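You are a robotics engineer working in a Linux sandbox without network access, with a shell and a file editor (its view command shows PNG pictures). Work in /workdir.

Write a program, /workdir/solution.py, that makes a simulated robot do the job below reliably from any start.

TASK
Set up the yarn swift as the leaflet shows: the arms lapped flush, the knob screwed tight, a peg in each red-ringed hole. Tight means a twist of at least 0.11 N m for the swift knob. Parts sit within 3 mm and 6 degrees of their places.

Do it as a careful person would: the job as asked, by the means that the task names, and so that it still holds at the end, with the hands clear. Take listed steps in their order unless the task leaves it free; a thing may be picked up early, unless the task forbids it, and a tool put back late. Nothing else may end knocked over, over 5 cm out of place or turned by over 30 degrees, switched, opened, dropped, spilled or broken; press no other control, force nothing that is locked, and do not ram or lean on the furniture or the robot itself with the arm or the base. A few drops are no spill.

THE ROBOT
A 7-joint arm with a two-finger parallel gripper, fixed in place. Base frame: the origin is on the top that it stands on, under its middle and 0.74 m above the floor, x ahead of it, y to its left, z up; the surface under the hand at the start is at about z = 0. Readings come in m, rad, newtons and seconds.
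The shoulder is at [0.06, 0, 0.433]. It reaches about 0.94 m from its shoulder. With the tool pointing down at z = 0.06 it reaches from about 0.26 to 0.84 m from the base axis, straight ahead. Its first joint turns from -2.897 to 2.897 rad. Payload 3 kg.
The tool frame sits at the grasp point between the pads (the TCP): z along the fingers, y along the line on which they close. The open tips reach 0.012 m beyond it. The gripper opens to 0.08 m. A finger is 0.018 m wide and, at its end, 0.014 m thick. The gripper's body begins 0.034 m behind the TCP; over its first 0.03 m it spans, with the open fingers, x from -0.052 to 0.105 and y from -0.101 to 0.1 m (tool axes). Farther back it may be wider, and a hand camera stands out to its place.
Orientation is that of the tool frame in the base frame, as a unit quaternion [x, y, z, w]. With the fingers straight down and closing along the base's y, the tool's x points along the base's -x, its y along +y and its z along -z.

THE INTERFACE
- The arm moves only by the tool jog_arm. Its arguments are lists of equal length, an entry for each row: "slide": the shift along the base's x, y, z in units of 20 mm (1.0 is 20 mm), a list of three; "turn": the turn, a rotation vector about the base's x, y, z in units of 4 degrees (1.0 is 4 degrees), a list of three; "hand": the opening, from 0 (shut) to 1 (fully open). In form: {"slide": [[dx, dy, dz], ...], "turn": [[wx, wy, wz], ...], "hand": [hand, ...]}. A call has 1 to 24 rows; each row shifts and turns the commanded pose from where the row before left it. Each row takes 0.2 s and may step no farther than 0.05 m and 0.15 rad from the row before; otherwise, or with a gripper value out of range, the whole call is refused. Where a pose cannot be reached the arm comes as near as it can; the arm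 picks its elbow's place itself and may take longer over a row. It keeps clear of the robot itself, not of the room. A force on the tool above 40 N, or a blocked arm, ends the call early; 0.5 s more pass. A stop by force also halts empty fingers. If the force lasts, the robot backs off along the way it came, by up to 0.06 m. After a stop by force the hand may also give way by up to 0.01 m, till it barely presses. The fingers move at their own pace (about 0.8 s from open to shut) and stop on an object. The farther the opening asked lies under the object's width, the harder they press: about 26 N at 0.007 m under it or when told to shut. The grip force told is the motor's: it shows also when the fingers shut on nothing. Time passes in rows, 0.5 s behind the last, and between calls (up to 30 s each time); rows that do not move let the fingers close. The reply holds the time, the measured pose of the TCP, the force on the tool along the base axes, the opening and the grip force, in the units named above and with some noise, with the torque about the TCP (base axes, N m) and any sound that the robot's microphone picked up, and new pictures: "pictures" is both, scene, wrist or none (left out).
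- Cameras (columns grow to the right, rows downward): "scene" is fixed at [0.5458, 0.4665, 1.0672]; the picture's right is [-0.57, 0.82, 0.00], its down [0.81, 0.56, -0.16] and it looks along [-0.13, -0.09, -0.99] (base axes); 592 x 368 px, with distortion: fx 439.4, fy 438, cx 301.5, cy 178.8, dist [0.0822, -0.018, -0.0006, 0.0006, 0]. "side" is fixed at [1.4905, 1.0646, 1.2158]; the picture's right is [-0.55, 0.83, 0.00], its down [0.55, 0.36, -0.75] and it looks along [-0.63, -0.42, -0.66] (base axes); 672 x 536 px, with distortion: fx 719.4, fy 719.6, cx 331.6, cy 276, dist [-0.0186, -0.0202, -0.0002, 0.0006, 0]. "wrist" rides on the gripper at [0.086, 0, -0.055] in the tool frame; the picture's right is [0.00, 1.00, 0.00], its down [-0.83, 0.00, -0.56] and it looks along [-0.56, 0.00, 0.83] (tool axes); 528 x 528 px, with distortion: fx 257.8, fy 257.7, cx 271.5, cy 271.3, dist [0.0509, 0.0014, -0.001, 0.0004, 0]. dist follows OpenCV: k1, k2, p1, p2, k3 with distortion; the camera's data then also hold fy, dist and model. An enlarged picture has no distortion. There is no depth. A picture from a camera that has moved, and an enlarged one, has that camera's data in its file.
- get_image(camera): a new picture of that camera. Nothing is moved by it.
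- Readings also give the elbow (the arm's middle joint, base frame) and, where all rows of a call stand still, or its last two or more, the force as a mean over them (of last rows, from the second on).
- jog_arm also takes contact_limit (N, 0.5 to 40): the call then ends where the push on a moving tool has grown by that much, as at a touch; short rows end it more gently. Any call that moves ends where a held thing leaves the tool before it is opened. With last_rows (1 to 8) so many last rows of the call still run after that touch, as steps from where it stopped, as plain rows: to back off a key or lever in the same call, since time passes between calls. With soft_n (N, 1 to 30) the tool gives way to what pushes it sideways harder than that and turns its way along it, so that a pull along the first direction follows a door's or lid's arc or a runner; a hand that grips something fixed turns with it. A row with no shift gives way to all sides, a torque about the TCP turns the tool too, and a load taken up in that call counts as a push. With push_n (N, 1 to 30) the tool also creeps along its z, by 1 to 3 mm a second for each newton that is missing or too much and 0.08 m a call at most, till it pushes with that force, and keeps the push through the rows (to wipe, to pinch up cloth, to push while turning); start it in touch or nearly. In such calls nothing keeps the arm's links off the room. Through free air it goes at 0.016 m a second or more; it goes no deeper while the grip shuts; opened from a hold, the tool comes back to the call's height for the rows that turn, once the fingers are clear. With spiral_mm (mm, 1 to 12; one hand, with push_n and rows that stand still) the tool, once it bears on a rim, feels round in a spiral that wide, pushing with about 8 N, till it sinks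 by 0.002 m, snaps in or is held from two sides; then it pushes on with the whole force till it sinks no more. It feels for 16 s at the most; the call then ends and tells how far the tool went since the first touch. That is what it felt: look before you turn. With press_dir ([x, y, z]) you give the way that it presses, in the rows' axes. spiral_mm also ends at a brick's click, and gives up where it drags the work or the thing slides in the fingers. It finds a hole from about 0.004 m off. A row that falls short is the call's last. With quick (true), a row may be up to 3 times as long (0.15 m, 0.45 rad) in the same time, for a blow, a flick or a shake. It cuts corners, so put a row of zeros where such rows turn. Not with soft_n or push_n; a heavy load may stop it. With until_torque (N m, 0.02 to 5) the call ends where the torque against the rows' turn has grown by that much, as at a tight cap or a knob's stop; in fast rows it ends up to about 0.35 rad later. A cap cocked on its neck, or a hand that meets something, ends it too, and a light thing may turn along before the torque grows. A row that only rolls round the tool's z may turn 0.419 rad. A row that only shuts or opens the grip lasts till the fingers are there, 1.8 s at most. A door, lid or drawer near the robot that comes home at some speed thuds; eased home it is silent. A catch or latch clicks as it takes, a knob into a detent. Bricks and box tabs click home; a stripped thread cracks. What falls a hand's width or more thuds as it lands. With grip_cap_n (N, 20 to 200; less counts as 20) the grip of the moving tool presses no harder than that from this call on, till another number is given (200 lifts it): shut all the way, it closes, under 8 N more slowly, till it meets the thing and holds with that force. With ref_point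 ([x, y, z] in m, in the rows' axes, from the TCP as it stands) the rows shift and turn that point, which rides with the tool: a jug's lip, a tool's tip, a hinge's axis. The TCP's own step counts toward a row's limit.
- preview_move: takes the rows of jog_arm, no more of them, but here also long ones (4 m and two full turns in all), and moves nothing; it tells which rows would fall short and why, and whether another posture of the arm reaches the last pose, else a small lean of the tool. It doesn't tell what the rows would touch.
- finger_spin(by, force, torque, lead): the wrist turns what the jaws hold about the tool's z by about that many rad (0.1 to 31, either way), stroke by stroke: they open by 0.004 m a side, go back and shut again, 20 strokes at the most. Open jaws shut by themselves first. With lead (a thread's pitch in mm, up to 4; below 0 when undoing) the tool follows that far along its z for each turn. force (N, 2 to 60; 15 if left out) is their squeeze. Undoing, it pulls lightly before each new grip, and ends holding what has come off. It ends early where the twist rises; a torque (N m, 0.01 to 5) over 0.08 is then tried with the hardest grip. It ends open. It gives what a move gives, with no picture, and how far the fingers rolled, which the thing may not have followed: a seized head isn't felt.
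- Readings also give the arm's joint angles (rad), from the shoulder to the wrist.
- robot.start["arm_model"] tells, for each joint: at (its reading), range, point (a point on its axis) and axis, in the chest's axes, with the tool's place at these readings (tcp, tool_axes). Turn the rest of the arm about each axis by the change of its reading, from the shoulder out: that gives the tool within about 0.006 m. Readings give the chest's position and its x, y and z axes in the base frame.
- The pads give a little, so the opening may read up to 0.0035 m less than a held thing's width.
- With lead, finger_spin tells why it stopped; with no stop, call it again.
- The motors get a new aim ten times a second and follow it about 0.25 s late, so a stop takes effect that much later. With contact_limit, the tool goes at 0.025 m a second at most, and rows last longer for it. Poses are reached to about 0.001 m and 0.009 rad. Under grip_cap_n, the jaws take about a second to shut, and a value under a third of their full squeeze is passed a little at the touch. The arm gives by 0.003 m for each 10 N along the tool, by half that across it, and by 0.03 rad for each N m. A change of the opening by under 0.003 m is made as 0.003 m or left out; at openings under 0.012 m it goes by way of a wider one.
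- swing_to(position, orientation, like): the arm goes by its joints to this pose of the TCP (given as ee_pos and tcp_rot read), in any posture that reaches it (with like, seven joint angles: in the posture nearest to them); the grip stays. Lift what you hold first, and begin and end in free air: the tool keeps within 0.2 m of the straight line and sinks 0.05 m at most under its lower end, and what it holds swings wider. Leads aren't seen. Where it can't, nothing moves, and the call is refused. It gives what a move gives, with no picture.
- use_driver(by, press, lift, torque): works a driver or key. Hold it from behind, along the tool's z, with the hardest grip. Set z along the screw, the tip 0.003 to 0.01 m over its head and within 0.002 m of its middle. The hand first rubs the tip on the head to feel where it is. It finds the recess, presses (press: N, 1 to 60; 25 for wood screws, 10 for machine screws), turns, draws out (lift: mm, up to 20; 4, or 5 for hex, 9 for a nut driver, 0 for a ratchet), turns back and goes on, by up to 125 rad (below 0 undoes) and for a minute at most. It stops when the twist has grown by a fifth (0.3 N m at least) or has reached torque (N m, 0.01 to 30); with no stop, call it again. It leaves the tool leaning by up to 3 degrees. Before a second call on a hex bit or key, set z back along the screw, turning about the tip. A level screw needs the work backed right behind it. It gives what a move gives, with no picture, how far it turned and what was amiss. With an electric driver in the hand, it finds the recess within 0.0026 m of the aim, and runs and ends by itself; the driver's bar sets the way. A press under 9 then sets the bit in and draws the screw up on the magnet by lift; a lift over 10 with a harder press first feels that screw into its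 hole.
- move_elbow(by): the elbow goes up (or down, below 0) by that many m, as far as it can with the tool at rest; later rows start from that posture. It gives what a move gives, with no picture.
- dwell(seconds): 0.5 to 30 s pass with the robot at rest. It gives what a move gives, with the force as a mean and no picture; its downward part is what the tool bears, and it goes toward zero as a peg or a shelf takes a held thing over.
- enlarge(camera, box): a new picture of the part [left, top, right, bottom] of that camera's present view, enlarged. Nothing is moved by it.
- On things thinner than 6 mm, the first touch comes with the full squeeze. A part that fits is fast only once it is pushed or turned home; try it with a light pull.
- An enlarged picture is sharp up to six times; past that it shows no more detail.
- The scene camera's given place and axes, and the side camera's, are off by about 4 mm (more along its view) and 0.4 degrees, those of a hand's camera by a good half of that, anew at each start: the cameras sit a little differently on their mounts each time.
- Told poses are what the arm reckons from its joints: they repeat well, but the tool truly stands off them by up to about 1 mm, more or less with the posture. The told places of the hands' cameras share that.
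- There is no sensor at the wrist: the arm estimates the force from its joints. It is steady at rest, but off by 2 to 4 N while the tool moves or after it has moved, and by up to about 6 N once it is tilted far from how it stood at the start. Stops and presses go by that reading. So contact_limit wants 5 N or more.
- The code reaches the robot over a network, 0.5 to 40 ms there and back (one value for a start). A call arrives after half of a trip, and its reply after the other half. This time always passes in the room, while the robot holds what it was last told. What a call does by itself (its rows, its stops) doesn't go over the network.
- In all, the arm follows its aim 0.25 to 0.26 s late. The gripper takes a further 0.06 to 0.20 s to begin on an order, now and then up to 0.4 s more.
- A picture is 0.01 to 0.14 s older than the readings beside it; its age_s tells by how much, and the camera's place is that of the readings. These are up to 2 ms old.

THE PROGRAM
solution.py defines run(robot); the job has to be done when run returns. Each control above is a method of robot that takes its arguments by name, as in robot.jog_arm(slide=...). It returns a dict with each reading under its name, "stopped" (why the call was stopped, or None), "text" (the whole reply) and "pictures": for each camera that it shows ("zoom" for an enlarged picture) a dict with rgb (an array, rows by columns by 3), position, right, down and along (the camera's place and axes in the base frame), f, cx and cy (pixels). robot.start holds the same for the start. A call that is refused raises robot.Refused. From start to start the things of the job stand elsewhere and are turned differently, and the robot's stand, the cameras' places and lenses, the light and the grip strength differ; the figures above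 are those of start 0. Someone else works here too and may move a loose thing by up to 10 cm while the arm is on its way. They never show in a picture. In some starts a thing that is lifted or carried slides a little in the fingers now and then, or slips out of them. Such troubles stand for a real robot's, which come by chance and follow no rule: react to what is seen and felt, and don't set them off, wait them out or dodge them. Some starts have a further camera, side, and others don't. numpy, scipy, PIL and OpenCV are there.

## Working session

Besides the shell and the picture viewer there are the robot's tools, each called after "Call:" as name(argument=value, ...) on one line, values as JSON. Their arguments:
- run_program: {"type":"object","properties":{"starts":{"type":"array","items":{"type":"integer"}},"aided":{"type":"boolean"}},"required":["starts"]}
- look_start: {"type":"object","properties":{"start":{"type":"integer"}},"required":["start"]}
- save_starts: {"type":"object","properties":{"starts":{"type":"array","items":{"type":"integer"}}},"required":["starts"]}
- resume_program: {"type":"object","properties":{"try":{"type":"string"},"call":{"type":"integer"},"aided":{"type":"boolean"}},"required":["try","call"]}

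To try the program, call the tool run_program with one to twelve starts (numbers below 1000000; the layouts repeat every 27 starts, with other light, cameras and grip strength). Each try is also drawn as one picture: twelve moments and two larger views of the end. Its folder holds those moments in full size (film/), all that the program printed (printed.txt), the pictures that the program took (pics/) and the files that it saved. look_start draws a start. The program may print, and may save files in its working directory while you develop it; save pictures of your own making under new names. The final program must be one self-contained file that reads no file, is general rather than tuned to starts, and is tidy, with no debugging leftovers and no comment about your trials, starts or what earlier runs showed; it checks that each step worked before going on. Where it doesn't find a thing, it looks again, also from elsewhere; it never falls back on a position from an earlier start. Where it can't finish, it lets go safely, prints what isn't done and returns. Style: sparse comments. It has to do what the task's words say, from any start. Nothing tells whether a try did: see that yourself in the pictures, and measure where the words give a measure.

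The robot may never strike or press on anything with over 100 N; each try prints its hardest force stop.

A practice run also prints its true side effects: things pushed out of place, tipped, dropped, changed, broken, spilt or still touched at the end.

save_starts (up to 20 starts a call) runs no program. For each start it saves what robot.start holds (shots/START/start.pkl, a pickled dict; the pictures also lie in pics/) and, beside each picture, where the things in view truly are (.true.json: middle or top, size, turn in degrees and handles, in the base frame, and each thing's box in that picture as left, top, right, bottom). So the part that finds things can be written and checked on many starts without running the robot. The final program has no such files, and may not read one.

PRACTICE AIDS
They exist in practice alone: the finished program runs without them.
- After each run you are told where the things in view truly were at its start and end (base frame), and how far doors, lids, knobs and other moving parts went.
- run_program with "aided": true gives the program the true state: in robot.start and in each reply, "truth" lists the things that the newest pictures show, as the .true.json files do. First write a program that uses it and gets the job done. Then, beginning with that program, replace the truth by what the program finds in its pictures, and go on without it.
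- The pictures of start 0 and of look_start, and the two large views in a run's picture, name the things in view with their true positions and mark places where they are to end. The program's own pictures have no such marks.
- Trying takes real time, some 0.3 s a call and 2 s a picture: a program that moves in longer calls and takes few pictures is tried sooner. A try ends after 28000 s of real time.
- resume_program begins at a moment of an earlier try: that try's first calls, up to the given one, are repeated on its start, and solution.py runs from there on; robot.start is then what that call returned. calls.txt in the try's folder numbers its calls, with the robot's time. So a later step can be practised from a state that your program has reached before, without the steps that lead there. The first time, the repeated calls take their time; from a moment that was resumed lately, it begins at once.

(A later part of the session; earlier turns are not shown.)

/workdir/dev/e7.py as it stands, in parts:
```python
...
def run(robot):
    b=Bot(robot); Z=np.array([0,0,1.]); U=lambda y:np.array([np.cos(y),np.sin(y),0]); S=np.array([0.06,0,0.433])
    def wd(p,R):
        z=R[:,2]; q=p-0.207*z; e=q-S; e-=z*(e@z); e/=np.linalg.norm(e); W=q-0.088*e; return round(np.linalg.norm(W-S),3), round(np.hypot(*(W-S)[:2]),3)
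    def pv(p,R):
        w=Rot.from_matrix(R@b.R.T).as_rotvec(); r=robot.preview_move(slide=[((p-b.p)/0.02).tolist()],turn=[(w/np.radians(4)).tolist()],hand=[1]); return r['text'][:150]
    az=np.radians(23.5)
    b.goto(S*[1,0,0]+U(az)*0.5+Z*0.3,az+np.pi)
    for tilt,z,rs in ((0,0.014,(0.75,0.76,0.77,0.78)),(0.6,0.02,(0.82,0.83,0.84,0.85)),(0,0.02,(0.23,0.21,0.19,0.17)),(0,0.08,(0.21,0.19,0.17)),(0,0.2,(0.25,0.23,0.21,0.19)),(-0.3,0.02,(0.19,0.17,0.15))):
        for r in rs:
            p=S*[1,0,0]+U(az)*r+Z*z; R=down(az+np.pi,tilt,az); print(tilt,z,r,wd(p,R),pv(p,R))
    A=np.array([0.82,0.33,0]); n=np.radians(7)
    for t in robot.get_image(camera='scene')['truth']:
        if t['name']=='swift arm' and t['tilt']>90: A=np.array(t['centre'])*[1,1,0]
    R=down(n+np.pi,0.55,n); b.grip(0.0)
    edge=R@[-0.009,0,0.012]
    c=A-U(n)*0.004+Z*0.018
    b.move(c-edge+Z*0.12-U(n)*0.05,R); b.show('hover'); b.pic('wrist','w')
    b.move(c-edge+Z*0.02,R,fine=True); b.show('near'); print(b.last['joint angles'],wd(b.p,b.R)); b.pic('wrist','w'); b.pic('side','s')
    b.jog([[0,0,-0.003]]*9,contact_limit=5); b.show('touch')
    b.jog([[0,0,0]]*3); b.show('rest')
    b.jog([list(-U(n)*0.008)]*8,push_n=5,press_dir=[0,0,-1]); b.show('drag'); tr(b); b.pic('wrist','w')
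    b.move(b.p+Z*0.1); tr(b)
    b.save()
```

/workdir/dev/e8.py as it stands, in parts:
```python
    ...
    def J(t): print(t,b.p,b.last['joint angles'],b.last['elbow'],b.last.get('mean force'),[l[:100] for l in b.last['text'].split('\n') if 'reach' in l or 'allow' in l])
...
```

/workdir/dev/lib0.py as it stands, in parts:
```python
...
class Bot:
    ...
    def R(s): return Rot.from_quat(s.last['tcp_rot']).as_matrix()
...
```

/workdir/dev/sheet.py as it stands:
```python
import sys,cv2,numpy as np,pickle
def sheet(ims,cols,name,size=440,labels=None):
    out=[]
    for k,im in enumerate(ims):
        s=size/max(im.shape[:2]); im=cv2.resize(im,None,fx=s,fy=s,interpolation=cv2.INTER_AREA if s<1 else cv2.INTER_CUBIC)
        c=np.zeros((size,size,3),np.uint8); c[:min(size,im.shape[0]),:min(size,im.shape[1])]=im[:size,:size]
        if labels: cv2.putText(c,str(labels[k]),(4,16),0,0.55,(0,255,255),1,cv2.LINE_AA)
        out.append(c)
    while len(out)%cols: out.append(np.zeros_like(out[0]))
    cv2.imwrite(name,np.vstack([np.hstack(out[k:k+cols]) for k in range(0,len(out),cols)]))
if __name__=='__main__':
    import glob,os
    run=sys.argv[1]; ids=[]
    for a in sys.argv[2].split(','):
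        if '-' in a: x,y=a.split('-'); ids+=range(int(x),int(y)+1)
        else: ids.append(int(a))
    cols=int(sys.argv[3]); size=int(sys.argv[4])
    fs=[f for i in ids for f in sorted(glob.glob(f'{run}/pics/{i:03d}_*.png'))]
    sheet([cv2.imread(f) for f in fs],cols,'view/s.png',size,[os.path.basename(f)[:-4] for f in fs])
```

View /workdir/view/s.png

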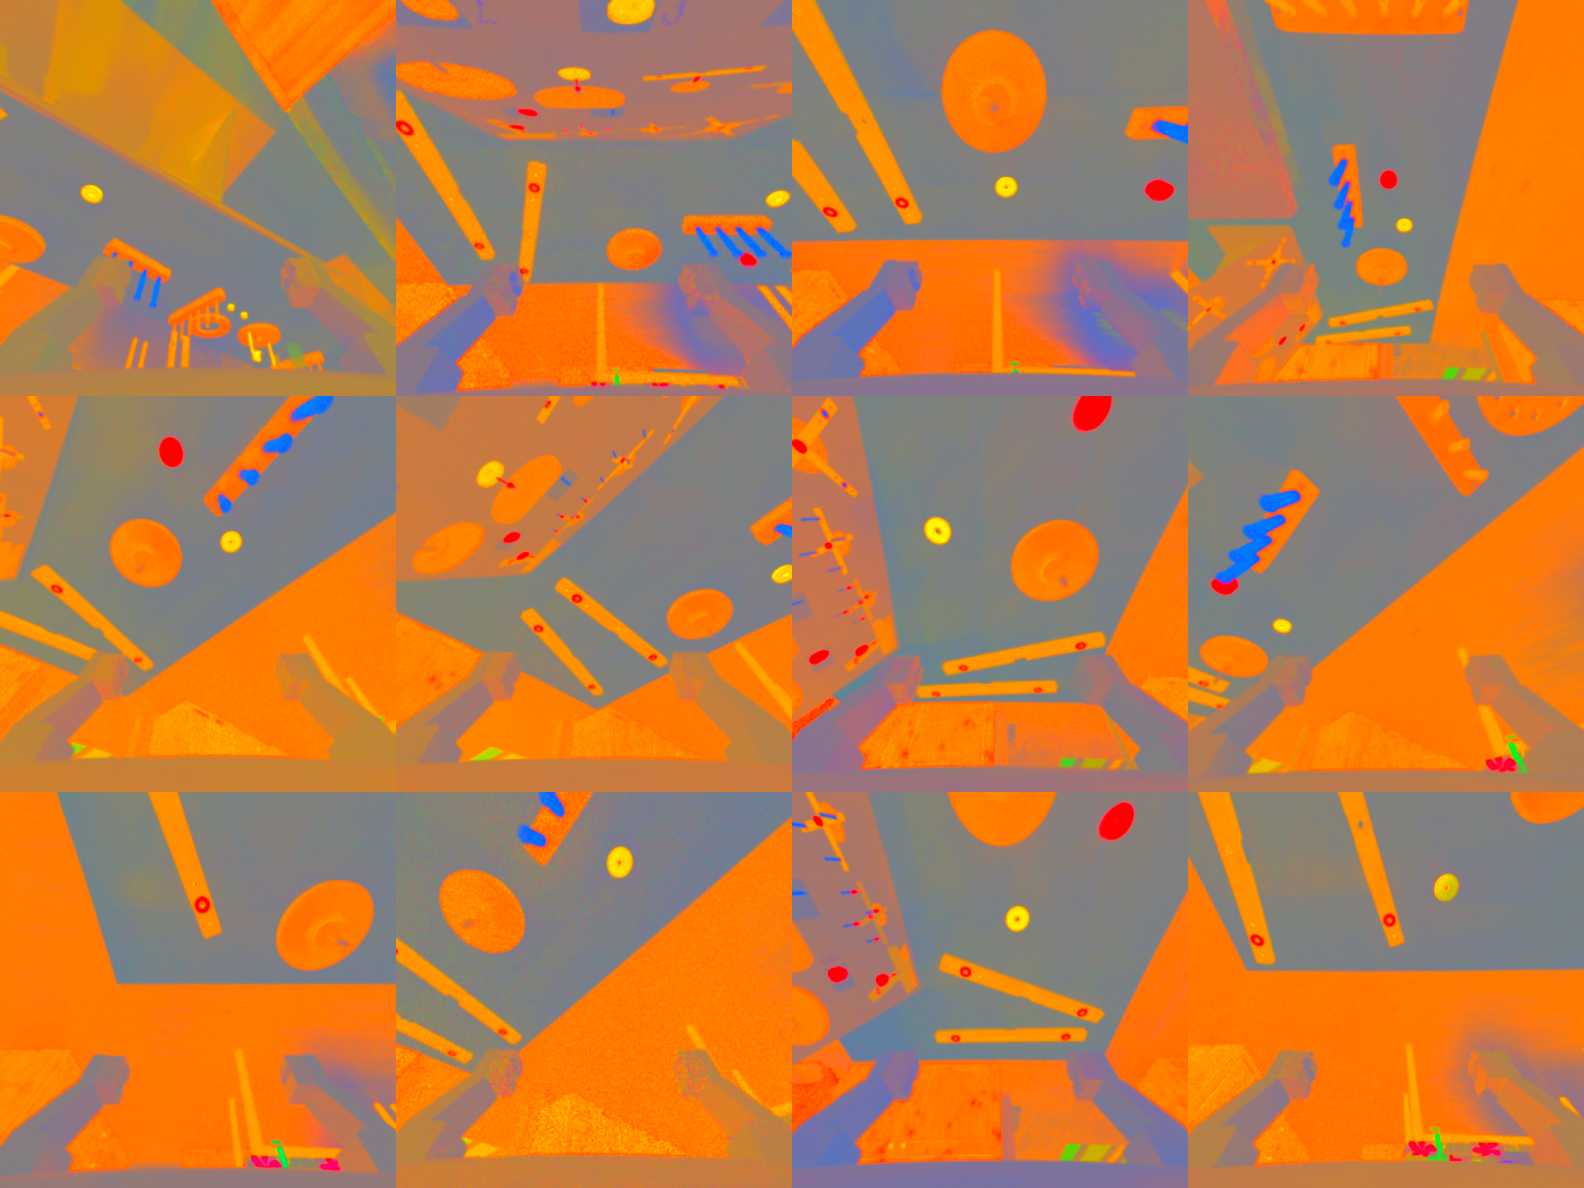

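```bash
cd /workdir; df -h . | tail -1; du -sh runs/*; ls runs/007_start0 runs/007_start0/pics | head -50; head -c 1500 runs/007_start0/calls.txt; echo; cat runs/007_start0/pics/*zoom.json | head -c 900; echo; grep -h "joint\|q " runs/012_start25/printed.txt | head -3; cat runs/012_start25/printed.txt | cut -c1-260
```

```text
/dev/vda        252G  1.7G   80G   3% /
6.9M	runs/003_start0
40M	runs/004_start0
27M	runs/005_start0
27M	runs/006_start0
15M	runs/007_start0
7.3M	runs/008_start0
9.1M	runs/009_start0
13M	runs/010_start0
12M	runs/011_start4
10M	runs/012_start25
8.5M	runs/012_start4
runs/007_start0:
calls.txt
film
film.png
log.pkl
pics
printed.txt
solution.py

runs/007_start0/pics:
085_zoom.json
085_zoom.png
088_zoom.json
088_zoom.png
090_zoom.json
090_zoom.png
093_zoom.json
093_zoom.png
100_zoom.json
100_zoom.png
102_zoom.json
102_zoom.png
105_zoom.json
105_zoom.png
106_scene.json
106_scene.png
109_zoom.json
109_zoom.png
110_scene.json
110_scene.png
113_zoom.json
113_zoom.png
114_scene.json
114_scene.png
1 3.8 s jog_arm
2 4.9 s jog_arm
3 6.6 s jog_arm
4 7.8 s jog_arm
5 9.9 s jog_arm
6 11.5 s jog_arm
7 13.6 s jog_arm
8 15.6 s jog_arm
9 17.7 s jog_arm
10 18.9 s jog_arm
11 20.2 s jog_arm
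12 21.4 s jog_arm
13 22.5 s jog_arm
14 24.5 s jog_arm
15 26.4 s jog_arm
16 27.8 s jog_arm
17 27.8 s enlarge
18 30.4 s jog_arm
19 31.5 s jog_arm
20 34.0 s jog_arm
21 35.2 s jog_arm
22 37.3 s jog_arm
23 37.4 s enlarge
24 37.4 s get_image
25 39.4 s jog_arm
26 39.4 s get_image
27 39.4 s enlarge
28 43.2 s jog_arm
29 44.3 s jog_arm
30 45.7 s jog_arm
31 46.8 s jog_arm
32 48.0 s jog_arm
33 48.0 s get_image
34 50.9 s jog_arm
35 50.9 s enlarge
36 52.9 s jog_arm
37 54.5 s jog_arm
38 54.5 s get_image
39 54.5 s enlarge
40 58.1 s jog_arm
41 59.2 s jog_arm
42 61.8 s jog_arm
43 62.9 s jog_arm
44 65.1 s jog_arm
45 65.1 s enlarge
46 65.1 s get_image
47 67.1 s jog_arm
48 67.1 s get_image
49 67.2 s enlarge
50 70.5 s jog_arm
51 71.7 s jog_arm
52 73.0 s jog_arm
53 74.2 s jog_arm
54 75.3 s jog_arm
55 75.4 s get_image
56 78.5 s jog_arm
57 78.5 s enlarge
58 80.7 s jog_arm
59 82.2 s jog_arm
60 82.2 s get_image
61 82.3 s enlarge
62 84.2 s jog_arm
63 85.4 s jog_arm
64 90.4 s jog_arm
65 92.0 s jog_arm
66 93.1 s jog_arm
67 95.1 s jog_arm
68 96.6 s jog_arm
69 96.6 s enlarge
70 98.2 s jog_arm
71 99.4 s jog_arm
72 99.4 s enlarge
73 101.6 s jog_arm
74 101.6 s enlarge
75 103.5 s jog_arm
76 103.6 s enlarge
77 108.3 s jog_arm
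78 109.5 s jog_arm
79 110.8 s jog_arm
80 112.0 s jog_arm
81 113.1 s jog_arm
82 113.2 s enlarge
83 114.9 s j
{"position": [0.0602, 0.5657, 0.1248], "right": [0.9847, 0.1741, -0.0031], "down": [0.1451, -0.8107, 0.5672], "along": [0.0963, -0.559, -0.8236], "f": 1240.2, "cx": 271.1, "cy": 193.4, "age_s": 0.13}{"position": [0.0593, 0.566, 0.0748], "right": [0.9847, 0.1741, -0.0031], "down": [0.1451, -0.8107, 0.5674], "along": [0.0962, -0.5591, -0.8235], "f": 876.6, "cx": 265.7, "cy": -57.1, "age_s": 0.112}{"position": [0.0594, 0.566, 0.0746], "right": [0.9847, 0.174, -0.0031], "down": [0.1451, -0.8106, 0.5674], "along": [0.0962, -0.5592, -0.8235], "f": 876.6, "cx": 265.7, "cy": -57.1, "age_s": 0.111}{"position": [0.0593, 0.5658, 0.215], "right": [0.9848, 0.1738, -0.0033], "down": [0.145, -0.8105, 0.5674], "along": [0.0959, -0.5593, -0.8234], "f": 876.6, "cx": 265.7, "cy": -55.6, "age_s": 0.134}{"position": [0.34, 0.3712, 0.1684], "right": [-0.5708, -0.8211, -0.0023], "down": [-0.6827, 0.4731, 0.556
out [0.3243 0.1965 0.2003] [0.637, -0.077, 0.002, 2.944, -0.002, 0.274, -1.716] [0.106, 0.0349, 0.754] [-0.26, -0.41, 0.09] ["joints allow a turn about the tool's z of: [3.84, -1.92]"]
in [0.276  0.1607 0.1346] [0.621, 0.192, 0.264, 2.997, 0.894, -0.065, -2.368] [0.1599, 0.098, 0.7279] [1.95, -0.65, 1.15] ["joints allow a turn about the tool's z of: [4.712, -1.396]"]
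over [0.2291 0.1261 0.1254] [-0.267, 0.616, 1.098, 3.033, 1.257, -0.572, -2.812] [0.2848, 0.0151, 0.6689] [1.28, 0.95, 1.65] ["joints allow a turn about the tool's z of: [0.0, 0.0]"]
out [0.3243 0.1965 0.2003] [0.637, -0.077, 0.002, 2.944, -0.002, 0.274, -1.716] [0.106, 0.0349, 0.754] [-0.26, -0.41, 0.09] ["joints allow a turn about the tool's z of: [3.84, -1.92]"]
in [0.276  0.1607 0.1346] [0.621, 0.192, 0.264, 2.997, 0.894, -0.065, -2.368] [0.1599, 0.098, 0.7279] [1.95, -0.65, 1.15] ["joints allow a turn about the tool's z of: [4.712, -1.396]"]
over [0.2291 0.1261 0.1254] [-0.267, 0.616, 1.098, 3.033, 1.257, -0.572, -2.812] [0.2848, 0.0151, 0.6689] [1.28, 0.95, 1.65] ["joints allow a turn about the tool's z of: [0.0, 0.0]"]
at [0.2295 0.1264 0.078 ] [0.093, 0.667, 0.634, 3.035, 0.737, -0.576, -2.386] [0.3021, 0.072, 0.6399] [0.91, 0.08, -0.77] ["joints allow a turn about the tool's z of: [1.396, -1.222]"]
up [0.2285 0.1252 0.1008] [-0.105, 0.642, 0.881, 3.033, 1.03, -0.565, -2.632] [0.297, 0.039, 0.655] [-0.79, 0.05, 0.16] ["joints allow a turn about the tool's z of: [0.0, 0.0]"]
[(' arm', [0.653, -0.276, 0.009], -113.0, 0), (' arm', [0.769, -0.375, 0.009], -127.0, 180), (' peg', [0.324, 0.03, 0.057], 135.0, 0), (' peg', [0.292, 0.062, 0.057], 135.0, 0), (' peg', [0.26, 0.094, 0.057], 135.0, 0), (' peg', [0.228, 0.125, 0.08], 135.0, 1)
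away [0.2936 0.1749 0.176 ] [-0.323, 0.548, 1.19, 2.646, 2.03, -0.574, -3.643] [0.2651, 0.0122, 0.6871] None ['out of reach, approached as far as the arm can: row 4 (row 4: joint 6, 7 at its end (1 is at the sho', "joints allow a turn about the tool's z of: [6
far [ 0.4457 -0.0945  0.1977] [-0.518, 0.452, 0.353, 2.152, 2.859, -0.571, -3.63] [0.2552, -0.0779, 0.6828] None ['out of reach, approached as far as the arm can: row 1 (row 1: joint 5, 6, 7 at its end (1 is at the ', "joints allow a turn about the tool's z of
elbow [ 0.4458 -0.0944  0.1978] [-0.518, 0.452, 0.353, 2.152, 2.859, -0.571, -3.63] [0.2552, -0.0779, 0.6828] None ['out of reach, approached as far as the arm can: row 1']
```

```bash
mkdir -p /workdir/dev/src; cd /workdir/dev; cat > src/a_head.py <<'E'
"""Sets up the yarn swift: thrust ring, two lapped arms, knob and four pegs on the foot."""
from itertools import product

import cv2
import numpy as np
from scipy.spatial.transform import Rotation

UP = np.array([0.0, 0.0, 1.0])
FLAT = np.array([1.0, 1.0, 0.0])
SHOULDER = np.array([0.06, 0.0, 0.0])


class Trouble(Exception):
    """A step that could not be done."""


class Dropped(Trouble):
    """The held part has left the fingers."""


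# ---------------------------------------------------------------- geometry

def turn(vector):
    return Rotation.from_rotvec(vector).as_matrix()


def heading(angle):
    return np.array([np.cos(angle), np.sin(angle), 0.0])


def bearing(vector):
    return np.arctan2(vector[..., 1], vector[..., 0])


def wrap(angle, period=2 * np.pi):
    return (angle + period / 2) % period - period / 2


def length(vector):
    return np.linalg.norm(vector, axis=-1)


def ramp(x, zero, one):
    return np.clip((x - zero) / (one - zero), 0, 1)


class Frame:
    """A rigid placement; calling it carries points into the parent's axes."""

    def __init__(self, p=(0, 0, 0), R=np.eye(3)):
        self.p, self.R = np.array(p, float), np.array(R, float)

    def __call__(self, points):
        return np.asarray(points) @ self.R.T + self.p

    def __matmul__(self, other):
        return Frame(self(other.p), self.R @ other.R)

    def inverse(self):
        return Frame(-self.p @ self.R, self.R.T)


def upright(p, yaw=0.0):
    return Frame(p, turn(UP * yaw))


def lathe(*profile, at=0.0):
    angles = np.arange(48) * np.pi / 24
    return np.array([(at + r * np.cos(a), r * np.sin(a), z) for r, z in profile for a in angles])


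def block(xs, ys, zs, pitch=np.inf):
    spans = [np.linspace(a, b, max(2, int(np.ceil(abs(b - a) / pitch)) + 1)) for a, b in (xs, ys, zs)]
    return np.array(list(product(*spans)))

E
cat > src/c_view.py <<'E'

# ---------------------------------------------------------------- pictures

def chroma(rgb):
    log = np.log(cv2.GaussianBlur(rgb.astype(np.float32), (0, 0), 0.8) + 6)
    return np.dstack([log[..., 0] - log[..., 1], log[..., 1] - log[..., 2], log.mean(2)])


def table_tone(tones):
    """The commonest cool, bright colour among these samples."""
    tones = tones[tones[:, 2] > 3.9]
    bins = np.arange(-0.6, 0.6, 0.02)
    count = cv2.GaussianBlur(np.histogram2d(tones[:, 0], tones[:, 1], bins)[0], (0, 0), 1.5)
    middles = bins[:-1] + 0.01
    peak = np.unravel_index(np.argmax(count * np.exp(-8 * np.add.outer(middles, middles))), count.shape)
    return np.median(tones[length(tones[:, :2] - middles[list(peak)]) < 0.06], axis=0)


def sample(image, pixels):
    pixels = np.clip(pixels, -9, 9999).astype(np.float32)
    return cv2.remap(image, pixels[..., 0], pixels[..., 1], cv2.INTER_LINEAR)


class View:
    """An undistorted picture with its camera; `seen` is zero where something hides the view."""

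    def __init__(self, picture, camera, tone):
        self.camera, self.tone = camera, tone
        self.f = np.array([picture['f'], picture.get('fy', picture['f'])])
        self.c = np.array([picture['cx'], picture['cy']])
        self.rgb = picture['rgb'].astype(np.float32)
        self.seen = np.ones(self.rgb.shape[:2], np.float32)
        if picture.get('dist') is not None:
            lens = np.array([[self.f[0], 0, self.c[0]], [0, self.f[1], self.c[1]], [0, 0, 1]])
            self.rgb, self.seen = (cv2.undistort(image, lens, np.array(picture['dist']))
                                   for image in (self.rgb, self.seen))
        self.seen = cv2.erode(np.float32(self.seen > 0.99), np.ones((5, 5)), borderValue=0)
        self.colours = {}

    def project(self, points, shift=Frame()):
        local = (self.camera @ shift).inverse()(points)
        return local[..., :2] / np.maximum(local[..., 2:], 1e-3) * self.f + self.c

    def depth(self, points):
        return (points - self.camera.p) @ self.camera.R[:, 2]

    def hull(self, points):
        """The corners of the outline of a convex body, in order."""
        points = points[self.depth(points) > 0.012]
        if len(points) < 3:
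            return points[:0]
        return points[cv2.convexHull(np.float32(self.project(points)), returnPoints=False)[:, 0]]

    def cover(self, points):
        mask = np.zeros(self.seen.shape, np.float32)
        corners = self.hull(points)
        if len(corners):
            cv2.fillConvexPoly(mask, np.int32(np.round(self.project(corners))), 1.0)
        return mask

    def hide(self, points, rim=4):
        self.seen = self.seen * (1 - cv2.dilate(self.cover(points), np.ones((2 * rim + 1,) * 2)))

    def colour(self, name):
        """How far each pixel belongs to a material, from 0 to 1."""
        if not self.colours:
            red, yellow, bright = cv2.split(np.float32(chroma(self.rgb) - self.tone))
            strength, hue = np.hypot(red, yellow), np.degrees(np.arctan2(yellow, red))
            warm = ramp(strength, 0.12, 0.24) * ramp(hue, 18, 30) * ramp(hue, 95, 80)
            brass = ramp(yellow, 0.25, 0.4) * ramp(hue, 55, 62) * ramp(hue, 110, 100)
            self.colours = {
                'table': ramp(strength, 0.16, 0.08) * ramp(bright, -1.3, -1.0),
                'bare': ramp(red, 0.06, 0.03) * ramp(strength, 0.16, 0.1) * ramp(bright, -0.8, -0.5),
                'paper': ramp(red, 0.03, 0.06) * ramp(strength, 0.26, 0.18) * ramp(bright, -0.55, -0.3),
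                'wood': warm,
                'dark wood': warm * ramp(red, 0.15, 0.27) * ramp(hue, 62, 55),
                'brass': brass,
                'red': ramp(red - abs(yellow) * 1.5, 0.05, 0.25),
                'blue': ramp(-red - yellow, 0.12, 0.28),
            }
        return self.colours[name]

    def outline(self, shape, frame):
        """Visible points on the outline of a shape: (colour, points in its axes, outward normals)."""
        bodies = [frame(points) for _, points in shape.solids]
        covers = [self.cover(body) for body in bodies] if len(bodies) > 1 else []
        for k, (colour, points) in enumerate(shape.solids + shape.marks):
            corners = self.hull(frame(points))
            if len(corners) < 3:
                continue
            corners = np.vstack([corners, corners[:1]])
            sides = np.diff(self.project(corners), axis=0)
            run = np.r_[0, np.cumsum(length(sides))]
            spots = np.arange(0.5, run[-1], max(np.clip(run[-1] / 60, 2, 6), run[-1] / 3000))
            side = np.searchsorted(run, spots) - 1
            near = 1 / self.depth(corners)
            share = (spots - run[side]) / (run[side + 1] - run[side])
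            share = share * near[side + 1] / (share * near[side + 1] + (1 - share) * near[side])
            points = corners[side] + share[:, None] * (corners[side + 1] - corners[side])
            normals = sides[side, ::-1] * [1, -1] / length(sides[side])[:, None]
            pixels = self.project(points)[None]
            keep = sample(self.seen, pixels)[0] > 0.99
            if k < len(covers):
                others = np.max(covers[:k] + covers[k + 1:], axis=0)
                keep &= sample(others, pixels + 2.5 * normals)[0] < 0.5
            if keep.any():
                yield colour, frame.inverse()(points[keep]), normals[keep]

    def edges(self, pixels, normals, colour, reach):
        """Along each normal, the edge where the colour ends (any edge, without a colour)."""
        steps = np.arange(-np.ceil(reach) - 4, np.ceil(reach) + 4.1, 0.5)
        line = pixels[:, None] + steps[:, None] * normals[:, None]
        across = 1.2 * normals[:, None, ::-1] * [1, -1]
        profile = sum(sample(self.rgb, line + k * across) for k in (-1, 0, 1)) / 3
        jump = length(profile[:, 4:] - profile[:, :-4])
        before, peak, after = jump[:, 5:-7], jump[:, 6:-6], jump[:, 7:-5]
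        steps = steps[8:-8]
        score = (peak >= before) * (peak > after) * (peak > 4) * peak / (peak + 12)
        score = score * (sample(self.seen, line)[:, 8:-8] > 0.99)
        if colour:
            share = cv2.blur(sample(self.colour(colour), line), (5, 1))
            inside, outside = share[:, 2:-14], share[:, 14:-2]
            score = score * (inside > 0.3) * (inside - 0.85 * np.minimum(inside, outside))
        best = np.arange(len(pixels)), np.argmax(score * np.exp(-0.5 * (steps / reach) ** 2), axis=1)
        bend = np.minimum(before[best] - 2 * peak[best] + after[best], -1e-6)
        offset = steps[best[1]] + 0.25 * np.clip((before[best] - after[best]) / bend, -2, 2)
        return pixels + offset[:, None] * normals, score[best] > 0


def fit(views, shape, guess, slack, reach, axes=np.eye(3), camera_slack=np.zeros(6)):
    """Lay a shape's outline on the edges in the views.

    slack is how far it may shift and turn along the axes. Returns its frame, the share of the
    outline that lies on edges, and the shift of the camera that explains the views best.
    """
    scale = np.r_[slack, camera_slack]
    free = np.flatnonzero(scale)

    def placed(state):
        d = state * scale
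        return (Frame(guess.p + axes @ d[:3], turn(axes @ d[3:6]) @ guess.R),
                Frame(d[6:9], turn(d[9:])))

    def misses(state):
        frame, shift = placed(state)
        return np.concatenate([((view.project(frame(points), shift) - found) * normals).sum(1) / blur
                               for view, points, normals, found, blur in marks])

    state = np.zeros(12)
    for span in np.geomspace(reach, 0.0005, 7):
        frame, shift = placed(state)
        marks, shown = [], 0
        for view in views:
            for colour, points, normals in view.outline(shape, frame):
                zoom = view.f[0] / np.median(view.depth(frame(points)))
                pixels = view.project(frame(points), shift)
                found, good = view.edges(pixels, normals, colour, np.clip(span * zoom, 2, 90))
                marks.append((view, points[good], normals[good], found[good], np.hypot(0.35, 1e-4 * zoom)))
                shown += len(points)
        if sum(len(mark[1]) for mark in marks) < 12:
            return guess, 0.0, Frame()
        for _ in range(3):
            miss = misses(state)
            slope = np.column_stack([(misses(state + step) - miss) / 1e-3 for step in np.eye(12)[free] * 1e-3])
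            weight = min(1, 40 * len(views) / len(miss)) / (1 + (miss / max(1.5, 1.5 * np.median(abs(miss)))) ** 2) ** 2
            state[free] -= np.linalg.solve(slope.T * weight @ slope + np.eye(len(free)),
                                           slope.T @ (weight * miss) + state[free])
    frame, shift = placed(state)
    return frame, np.sum(abs(misses(state)) < 2.5) / shown, shift

E
cat > dims.py <<'E'
import sys,pickle,json,glob
exec(open('/workdir/dev/src/a_head.py').read()); exec(open('/workdir/dev/src/c_view.py').read())
from scipy.optimize import least_squares
from sheet import sheet
np.set_printoptions(precision=4,suppress=True,linewidth=170)
class Shape:
    def __init__(s,solids,marks=()): s.solids=list(solids); s.marks=list(marks)
S0=pickle.load(open('/workdir/shots/0/start.pkl','rb'))
def told(d): return Frame(d['position'],Rotation.from_matrix(np.array([d['right'],d['down'],d['along']]).T).as_matrix())
TOOL0=Frame(S0['ee_pos'],Rotation.from_matrix(np.array(S0['arm_model']['tool_axes']).T).as_matrix())
MOUNT=TOOL0.inverse()@told(S0['pictures']['wrist'])
TONE=table_tone(chroma(S0['pictures']['wrist']['rgb']).reshape(-1,3))
LOG={r:pickle.load(open(f'/workdir/runs/00{r}_start0/log.pkl','rb')) for r in (4,5,6,7)}
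def fingers(w):
    return [np.vstack([block((-.009,.009),(s*w/2,s*(w/2+.014)),(-.012,.012))]) for s in (1,-1)]+[np.vstack([block((-.011,.011),(s*(w/2+.006),s*(w/2+.016)),(-.012,-.008)),block((-.012,.012),(s*(w/2+.006),s*(w/2+.027)),(-.036,-.03))]) for s in (1,-1)]+[block((-.03,.032),(-.1,.1),(-.07,-.034))]
def view(r,k,fix=Frame()):
    t,d,l=LOG[r][k]; tool=Frame(l['ee_pos'],told(d).R@MOUNT.R.T)
    v=View(d,tool@MOUNT@fix,TONE); v.tool=tool; v.tag=f'{r}-{k} {t}'
    for f in fingers(l['opening']): v.hide(tool(f))
    return v
def draw(v,shape,frame,sc=2):
    im=cv2.resize(np.uint8(255*(v.rgb[:,:,::-1]/255)**.7*(0.6+0.4*v.seen[...,None])),None,fx=sc,fy=sc,interpolation=cv2.INTER_CUBIC)
    for c,P,n in v.outline(shape,frame):
        u=v.project(frame(P)); q,ok=v.edges(u,n,c,3)
        for a,b,o in zip(u,q,ok):
            good=o and length(a-b)<2
            cv2.circle(im,tuple(((a+.5)*sc*16-8).astype(int)),18,(0,255,0) if good else (0,0,255),-1,cv2.LINE_AA,4)
    return im
E
cat > d1.py <<'E'
from dims import *
print(MOUNT.p,MOUNT.R,TONE)
FOOT=Shape([('dark wood',lathe((.07,.008),(.07,.018)))])
vs=[view(4,k) for k in (1,4,7,10,13)]+[view(5,k) for k in (0,2)]
F,q,fix=fit(vs,FOOT,upright([.271,.42,0]),[.01,.01,.001,0,0,0],.006,camera_slack=[.002,.002,.003,.004,.004,.004])
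print(F.p,q,fix.p,Rotation.from_matrix(fix.R).as_rotvec())
for v in vs: v.camera=v.camera@fix
sheet([draw(v,FOOT,F) for v in vs[::2]+vs[-2:-1]]+[cv2.resize(LOG[4][15][1]['rgb'][290:,180:400,::-1],None,fx=4,fy=4,interpolation=cv2.INTER_CUBIC)],3,'/workdir/view/s.png',640)
E
python3 d1.py
```

```text
[ 0.0864  0.0001 -0.0554] [[ 0.0007 -0.8266 -0.5627]
 [ 1.      0.0012 -0.0006]
 [ 0.0012 -0.5627  0.8266]] [-0.1159 -0.0294  4.8104]
[0.2716 0.4196 0.0023] 0.9118692253020612 [-0.0003  0.0016 -0.0034] [0.0069 0.002  0.0019]
```

View /workdir/view/s.png

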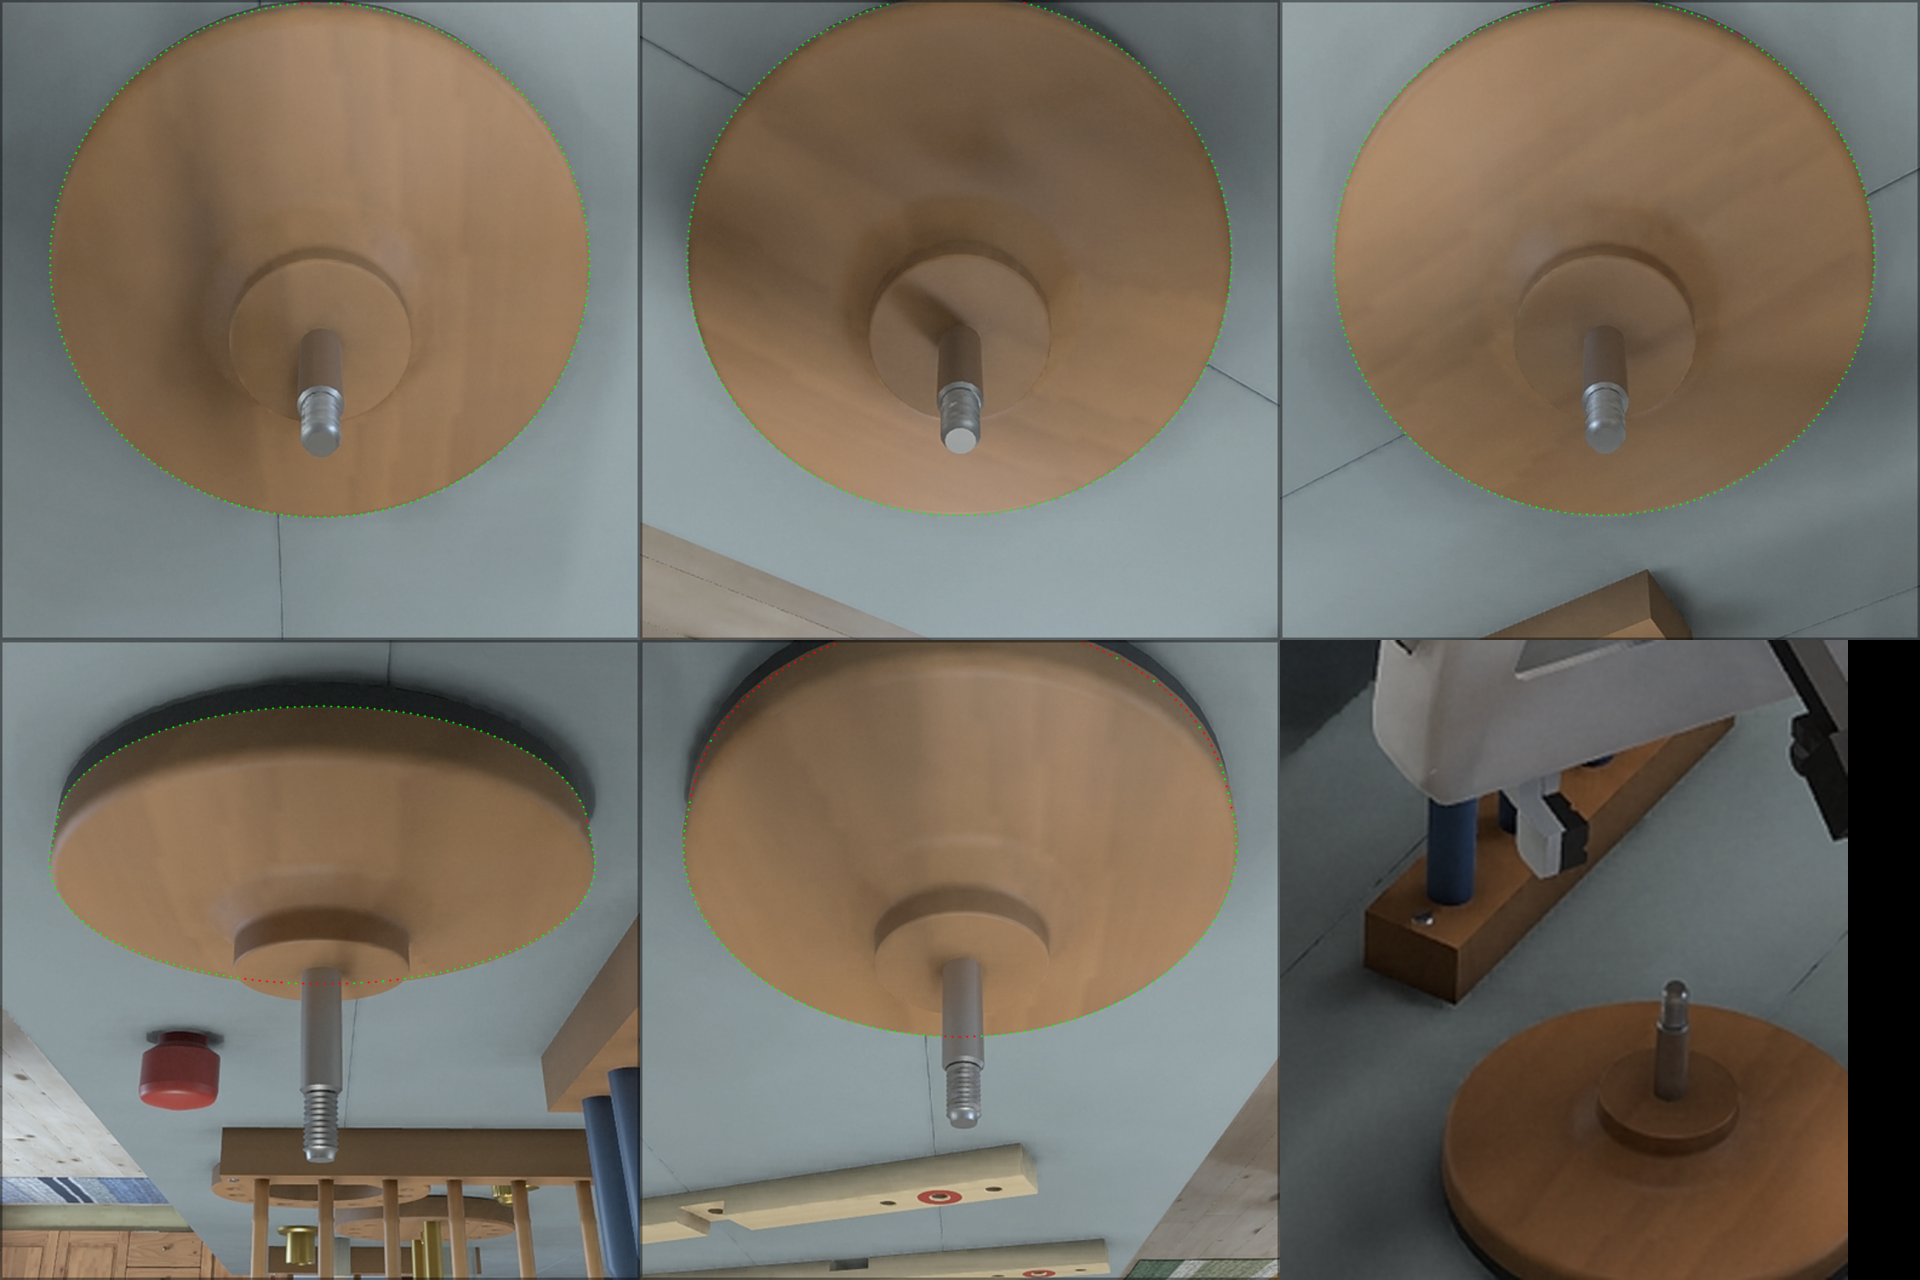

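```bash
cd /workdir/dev; cat > d2.py <<'E'
from dims import *
def pic9(n,ee,op,fix=Frame()):
    f=glob.glob(f'/workdir/runs/009_start0/pics/{n}_*.png')[0]; d=json.load(open(f[:-4]+'.json')); d['rgb']=cv2.imread(f)[:,:,::-1]
    c=told(d); tool=c@MOUNT.inverse(); tool.p=tool.p+OFFS(tool)
    v=View(d,tool@MOUNT,TONE); v.tool=tool; v.tag=str(n)
    for f in fingers(op): v.hide(tool(f))
    return v
A=[];B=[]
for r in LOG:
    for t,d,l in LOG[r]:
        if abs(np.array(d['position'])-l['ee_pos']).max()<0.15:
            tool=told(d)@MOUNT.inverse(); A.append(np.hstack([np.eye(3),tool.R])); B.append(np.array(l['ee_pos'])-tool.p)
sol=np.linalg.lstsq(np.vstack(A),np.concatenate(B),rcond=None)[0]; print('offs',sol,np.std(np.vstack(A)@sol-np.concatenate(B)))
OFFS=lambda tool: sol[:3]+tool.R@sol[3:]
D=dict(fr1=.07,fz1=.010,fr2=.07,fz2=.019,fr3=.066,fz3=.022,
 rr=.02,rc=.001,rh=.0058,
 kr0=.009,kz1=.007,kr1=.014,kz2=.010,kr2=.017,kz3=.023,kr3=.017,kz4=.026,kr4=.014,kr5=.006,
 aw=.015,ah=.0056,an=.0155,ar=.013,ap=.0045,
 pt=.0042,pc=.001,pr=.008,pz=.015,pz2=.076,pr2=.008,ph1=.084,phr1=.009,ph2=.090,phr2=.0085,ph3=.094,phr3=.005,ph0=.078,phr0=.006)
def shapes(d):
    g=type('o',(),d)
    foot=Shape([('dark wood',lathe((g.fr1,g.fz1),(g.fr2,g.fz2),(g.fr3,g.fz3))),('dark wood',lathe((.022,.03),(.022,.04)))])
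    ring=Shape([('brass',lathe((g.rr-g.rc,0),(g.rr,g.rc),(g.rr,.009-g.rc),(g.rr-g.rc,.009)))],[(None,lathe((g.rh,.009)))])
    knob=Shape([('red',lathe((g.kr1,g.kz1),(g.kr2,g.kz2),(g.kr3,g.kz3),(g.kr4,g.kz4),(g.kr5,.027))),('red',lathe((g.kr0,0),(g.kr0,.008)))])
    def arm(up):
        w=(-g.aw,g.aw)
        return Shape([('wood',block((-.19,-g.an),w,(0,.018),.01)),('wood',block((g.an,.19),w,(0,.018),.01)),('wood',block((-g.an,g.an),w,(0,.009) if up else (.009,.018)))],
            [('red',lathe((g.ar,.018),at=x)) for x in (-.14,.14)]+[(None,lathe((g.ah,.009 if up else .018)))]+[(None,lathe((g.ap,.018),at=x)) for x in (-.17,-.11,.11,.17)])
    peg=Shape([('blue',lathe((g.pr,g.pz),(g.pr2,g.pz2))),('blue',lathe((g.phr0,g.ph0),(g.phr1,g.ph1),(g.phr2,g.ph2),(g.phr3,g.ph3),(0,.096))),('blue',lathe((g.pt-g.pc,0),(g.pt,g.pc),(g.pt,.015)))])
    pegs=Shape(peg.solids[:2])
    return dict(foot=foot,ring=ring,knob=knob,low=arm(1),top=arm(0),peg=peg,pegs=pegs)
T=[.01,.01,0,0,0,0]; TA=[.01,.01,0,0,0,.05]
groups=[('foot',[view(4,k) for k in (1,4,7,10,13)]+[view(5,k) for k in (0,2)],upright([.2714,.4196,0]),T),
 ('ring',[view(4,25),view(5,4),view(5,5)],upright([.298,.211,0]),T),
 ('ring',[view(5,9)],upright([.2714,.4196,.04]),T),
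 ('knob',[view(4,23),view(7,0),view(7,1),view(5,2)],upright([.075,.481,0]),T),
 ('low',[view(4,k) for k in (26,27,28,29)],upright([.558,.277,0],np.radians(110)),TA),
 ('top',[view(4,k) for k in (26,29)],upright([.714,.339,0],np.radians(105)),TA),
 ('pegs',[view(4,24),view(4,20),pic9(127,0,.036)],upright([.207,.3,.009]),T)]
v=[pic9(n,0,.0154) for n in (133,134)]; groups.append(('peg',v,upright(v[0].tool.p-UP*.069),[.002,.001,.002,.01,.02,0]))
v=[pic9(141,0,.0154)]; groups.append(('peg',v,upright(v[0].tool.p-UP*.069),[.002,.001,.002,.01,.02,0]))
v=[view(7,3),]; groups.append(('knob',v,upright(v[0].tool.p-UP*.02),[.002,.002,.002,.01,.01,0]))
th=json.load(open('/workdir/shots/0/pics/000_scene.true.json'))['things']; ya=[np.radians(t['yaw']) for t in th if t['name']=='swift arm']; print(ya)
groups[4]=groups[4][:2]+(upright([.558,.277,0],ya[0]),TA); groups[5]=groups[5][:2]+(upright([.714,.339,0],ya[1]),TA)
names=list(D); x=np.zeros(6+len(names)+6*len(groups)); x[:6]=[-.0003,.0016,-.002,.005,.002,.002]
sig=np.r_[[.003]*3,[.005]*3,[.0015]*len(names),np.concatenate([g[3] for g in groups])]
for n in ('rr','aw','kr2','kr3','phr1'): sig[6+names.index(n)]=.0002
free=np.flatnonzero(sig)
for g in groups:
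    for v in g[1]: v.base=v.camera
def setup(x):
    fix=Frame(x[:3],turn(x[3:6])); S=shapes({n:D[n]+x[6+k] for k,n in enumerate(names)}); out=[]
    for j,g in enumerate(groups):
        y=x[6+len(names)+6*j:][:6]
        for v in g[1]: v.camera=v.base@fix; out.append((v,S[g[0]],Frame(g[2].p+y[:3],turn(y[3:])@g[2].R)))
    return out
def sd(v,P,q):
    h=v.project(v.hull(P))
    if len(h)<3: return np.full(len(q),1e3)
    e=np.roll(h,-1,0)-h; n=e[:,::-1]*[1,-1]/length(e)[:,None]
    return (q@n.T-(h*n).sum(1)).max(1)
for span in (.003,.002,.001,.0007,.0005,.0004):
    obs=[]
    for v,s,f in setup(x):
        o=[]
        for c,P,n in v.outline(s,f):
            z=v.f[0]/np.median(v.depth(f(P))); u=v.project(f(P)); q,ok=v.edges(u,n,c,max(2,span*z))
            k=np.argmin([abs(sd(v,f(p),u)).mean() for _,p in s.solids+s.marks]); o.append((k,q[ok],np.hypot(.35,1e-4*z)))
        obs.append(o)
    def res(y,split=False):
        xx=x.copy(); xx[free]=y*sig[free]
        r=[np.concatenate([sd(v,f((s.solids+s.marks)[k][1]),q)/b for k,q,b in o]) for (v,s,f),o in zip(setup(xx),obs)]
        return r if split else np.concatenate(r)
    y=x[free]/sig[free]
    for it in range(2):
        r=res(y); J=np.column_stack([(res(y+e)-r)/2e-3 for e in np.eye(len(y))*2e-3]); w=.25/(1+(r/max(1.5,1.5*np.median(abs(r))))**2)**2
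        y=y-np.linalg.solve(J.T*w@J+np.eye(len(y)),J.T@(w*r)+y)
    x[free]=y*sig[free]; print(span,np.median(abs(res(y))),x[:6])
print({n:round(D[n]+x[6+k],5) for k,n in enumerate(names)})
for (v,s,f),r in zip(setup(x),res(y,True)): print(v.tag,f.p,Rotation.from_matrix(f.R).as_rotvec(),round(np.median(abs(r)),2),round(np.median(r),2),len(r))
it=setup(x); pickle.dump([(v.tag,draw(v,s,f)) for v,s,f in it],open('/tmp/ov.pkl','wb'))
sel=[6,7,9,10,11,13,16,17,21,22,24,25,26,27]
sheet([draw(*it[k]) for k in sel if k<len(it)][:12],4,'/workdir/view/s.png',490,[it[k][0].tag for k in sel if k<len(it)])
E
time python3 d2.py
```

```text
offs [ 0.0008 -0.0001 -0.0007  0.0008  0.     -0.0007] 0.00014384552681231244
[np.float64(1.9198621771937625), np.float64(-1.3264502315156905)]
0.003 0.8810036053175219 [-0.0005 -0.0012 -0.0014 -0.0002  0.0024  0.0047]
0.002 0.7595524355620443 [-0.0005 -0.0017 -0.0015 -0.0018  0.0022  0.0049]
0.001 0.6136170536019012 [-0.0005 -0.0021 -0.0015 -0.0028  0.0021  0.0052]
0.0007 0.5137139730883813 [-0.0005 -0.0023 -0.0015 -0.0032  0.0021  0.0053]
0.0005 0.4765614002537294 [-0.0005 -0.0023 -0.0015 -0.0032  0.0021  0.0053]
0.0004 0.4599895448373371 [-0.0005 -0.0023 -0.0015 -0.0032  0.0021  0.0053]
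{'fr1': np.float64(0.07023), 'fz1': np.float64(0.00834), 'fr2': np.float64(0.06987), 'fz2': np.float64(0.01795), 'fr3': np.float64(0.06756), 'fz3': np.float64(0.02067), 'rr': np.float64(0.02), 'rc': np.float64(0.00095), 'rh': np.float64(0.00555), 'kr0': np.float64(0.01122), 'kz1': np.float64(0.007), 'kr1': np.float64(0.014), 'kz2': np.float64(0.00773), 'kr2': np.float64(0.01704), 'kz3': np.float64(0.02236), 'kr3': np.float64(0.01704), 'kz4': np.float64(0.02443), 'kr4': np.float64(0.01323), 'kr5': np.float64(0.006), 'aw': np.float64(0.01488), 'ah': np.float64(0.00524), 'an': np.float64(0.01502), 'ar': np.float64(0.01172), 'ap': np.float64(0.00428), 'pt': np.float64(0.00523), 'pc': np.float64(-2e-05), 'pr': np.float64(0.00788), 'pz': np.float64(0.01547), 'pz2': np.float64(0.07558), 'pr2': np.float64(0.00801), 'ph1': np.float64(0.08416), 'phr1': np.float64(0.00895), 'ph2': np.float64(0.09052), 'phr2': np.float64(0.00879), 'ph3': np.float64(0.09459), 'phr3': np.float64(0.00489), 'ph0': np.float64(0.07685), 'phr0': np.float64(0.00795)}
4-1 foot [0.2716 0.4196 0.    ] [0. 0. 0.] 0.54 0.35 223
4-4 foot [0.2716 0.4196 0.    ] [0. 0. 0.] 0.59 -0.1 216
4-7 foot [0.2716 0.4196 0.    ] [0. 0. 0.] 0.66 -0.22 211
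4-10 foot [0.2716 0.4196 0.    ] [0. 0. 0.] 0.54 0.05 210
4-13 foot [0.2716 0.4196 0.    ] [0. 0. 0.] 0.77 0.24 216
5-0 foot [0.2716 0.4196 0.    ] [0. 0. 0.] 0.62 -0.44 171
5-2 foot [0.2716 0.4196 0.    ] [0. 0. 0.] 1.09 0.28 185
4-25 ring [0.2978 0.2108 0.    ] [0. 0. 0.] 0.18 -0.01 187
5-4 ring [0.2978 0.2108 0.    ] [0. 0. 0.] 0.18 -0.01 223
5-5 ringheld [0.2978 0.2108 0.    ] [0. 0. 0.] 0.27 0.0 192
5-9 ringdone [0.2701 0.4186 0.04  ] [0. 0. 0.] 0.2 0.04 148
4-23 knob [0.0755 0.4812 0.    ] [0. 0. 0.] 0.21 -0.06 123
7-0 knob [0.0755 0.4812 0.    ] [0. 0. 0.] 0.35 -0.15 145
7-1 knob [0.0755 0.4812 0.    ] [0. 0. 0.] 0.42 0.31 151
5-2 foot [0.0755 0.4812 0.    ] [0. 0. 0.] 3.35 -2.44 62
4-26 armw [0.5582 0.2756 0.    ] [0.     0.     1.9188] 0.45 -0.06 239
4-27 armc [0.5582 0.2756 0.    ] [0.     0.     1.9188] 0.72 0.27 241
4-28 arme [0.5582 0.2756 0.    ] [0.     0.     1.9188] 0.34 0.05 342
4-29 armw2 [0.5582 0.2756 0.    ] [0.     0.     1.9188] 1.01 -0.64 233
4-26 armw [0.7142 0.3375 0.    ] [ 0.     0.    -1.328] 0.64 -0.48 220
4-29 armw2 [0.7142 0.3375 0.    ] [ 0.     0.    -1.328] 0.54 -0.3 199
4-24 peg [0.2074 0.2998 0.009 ] [0. 0. 0.] 0.59 -0.13 103
4-20 half [0.2074 0.2998 0.009 ] [0. 0. 0.] 0.52 -0.14 74
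127 [0.2074 0.2998 0.009 ] [0. 0. 0.] 0.88 0.77 88
133 [0.2085 0.3001 0.128 ] [ 0.0012 -0.0092  0.    ] 0.74 -0.06 60
134 [0.2085 0.3001 0.128 ] [ 0.0012 -0.0092  0.    ] 0.39 -0.03 105
141 [0.4104 0.4421 0.077 ] [-0.0018  0.      0.    ] 0.21 0.04 58
7-3 knobheld [0.0755 0.4765 0.1362] [0.0021 0.0023 0.    ] 0.8 -0.14 102
real	0m12.315s
user	0m13.062s
sys	0m0.772s
```

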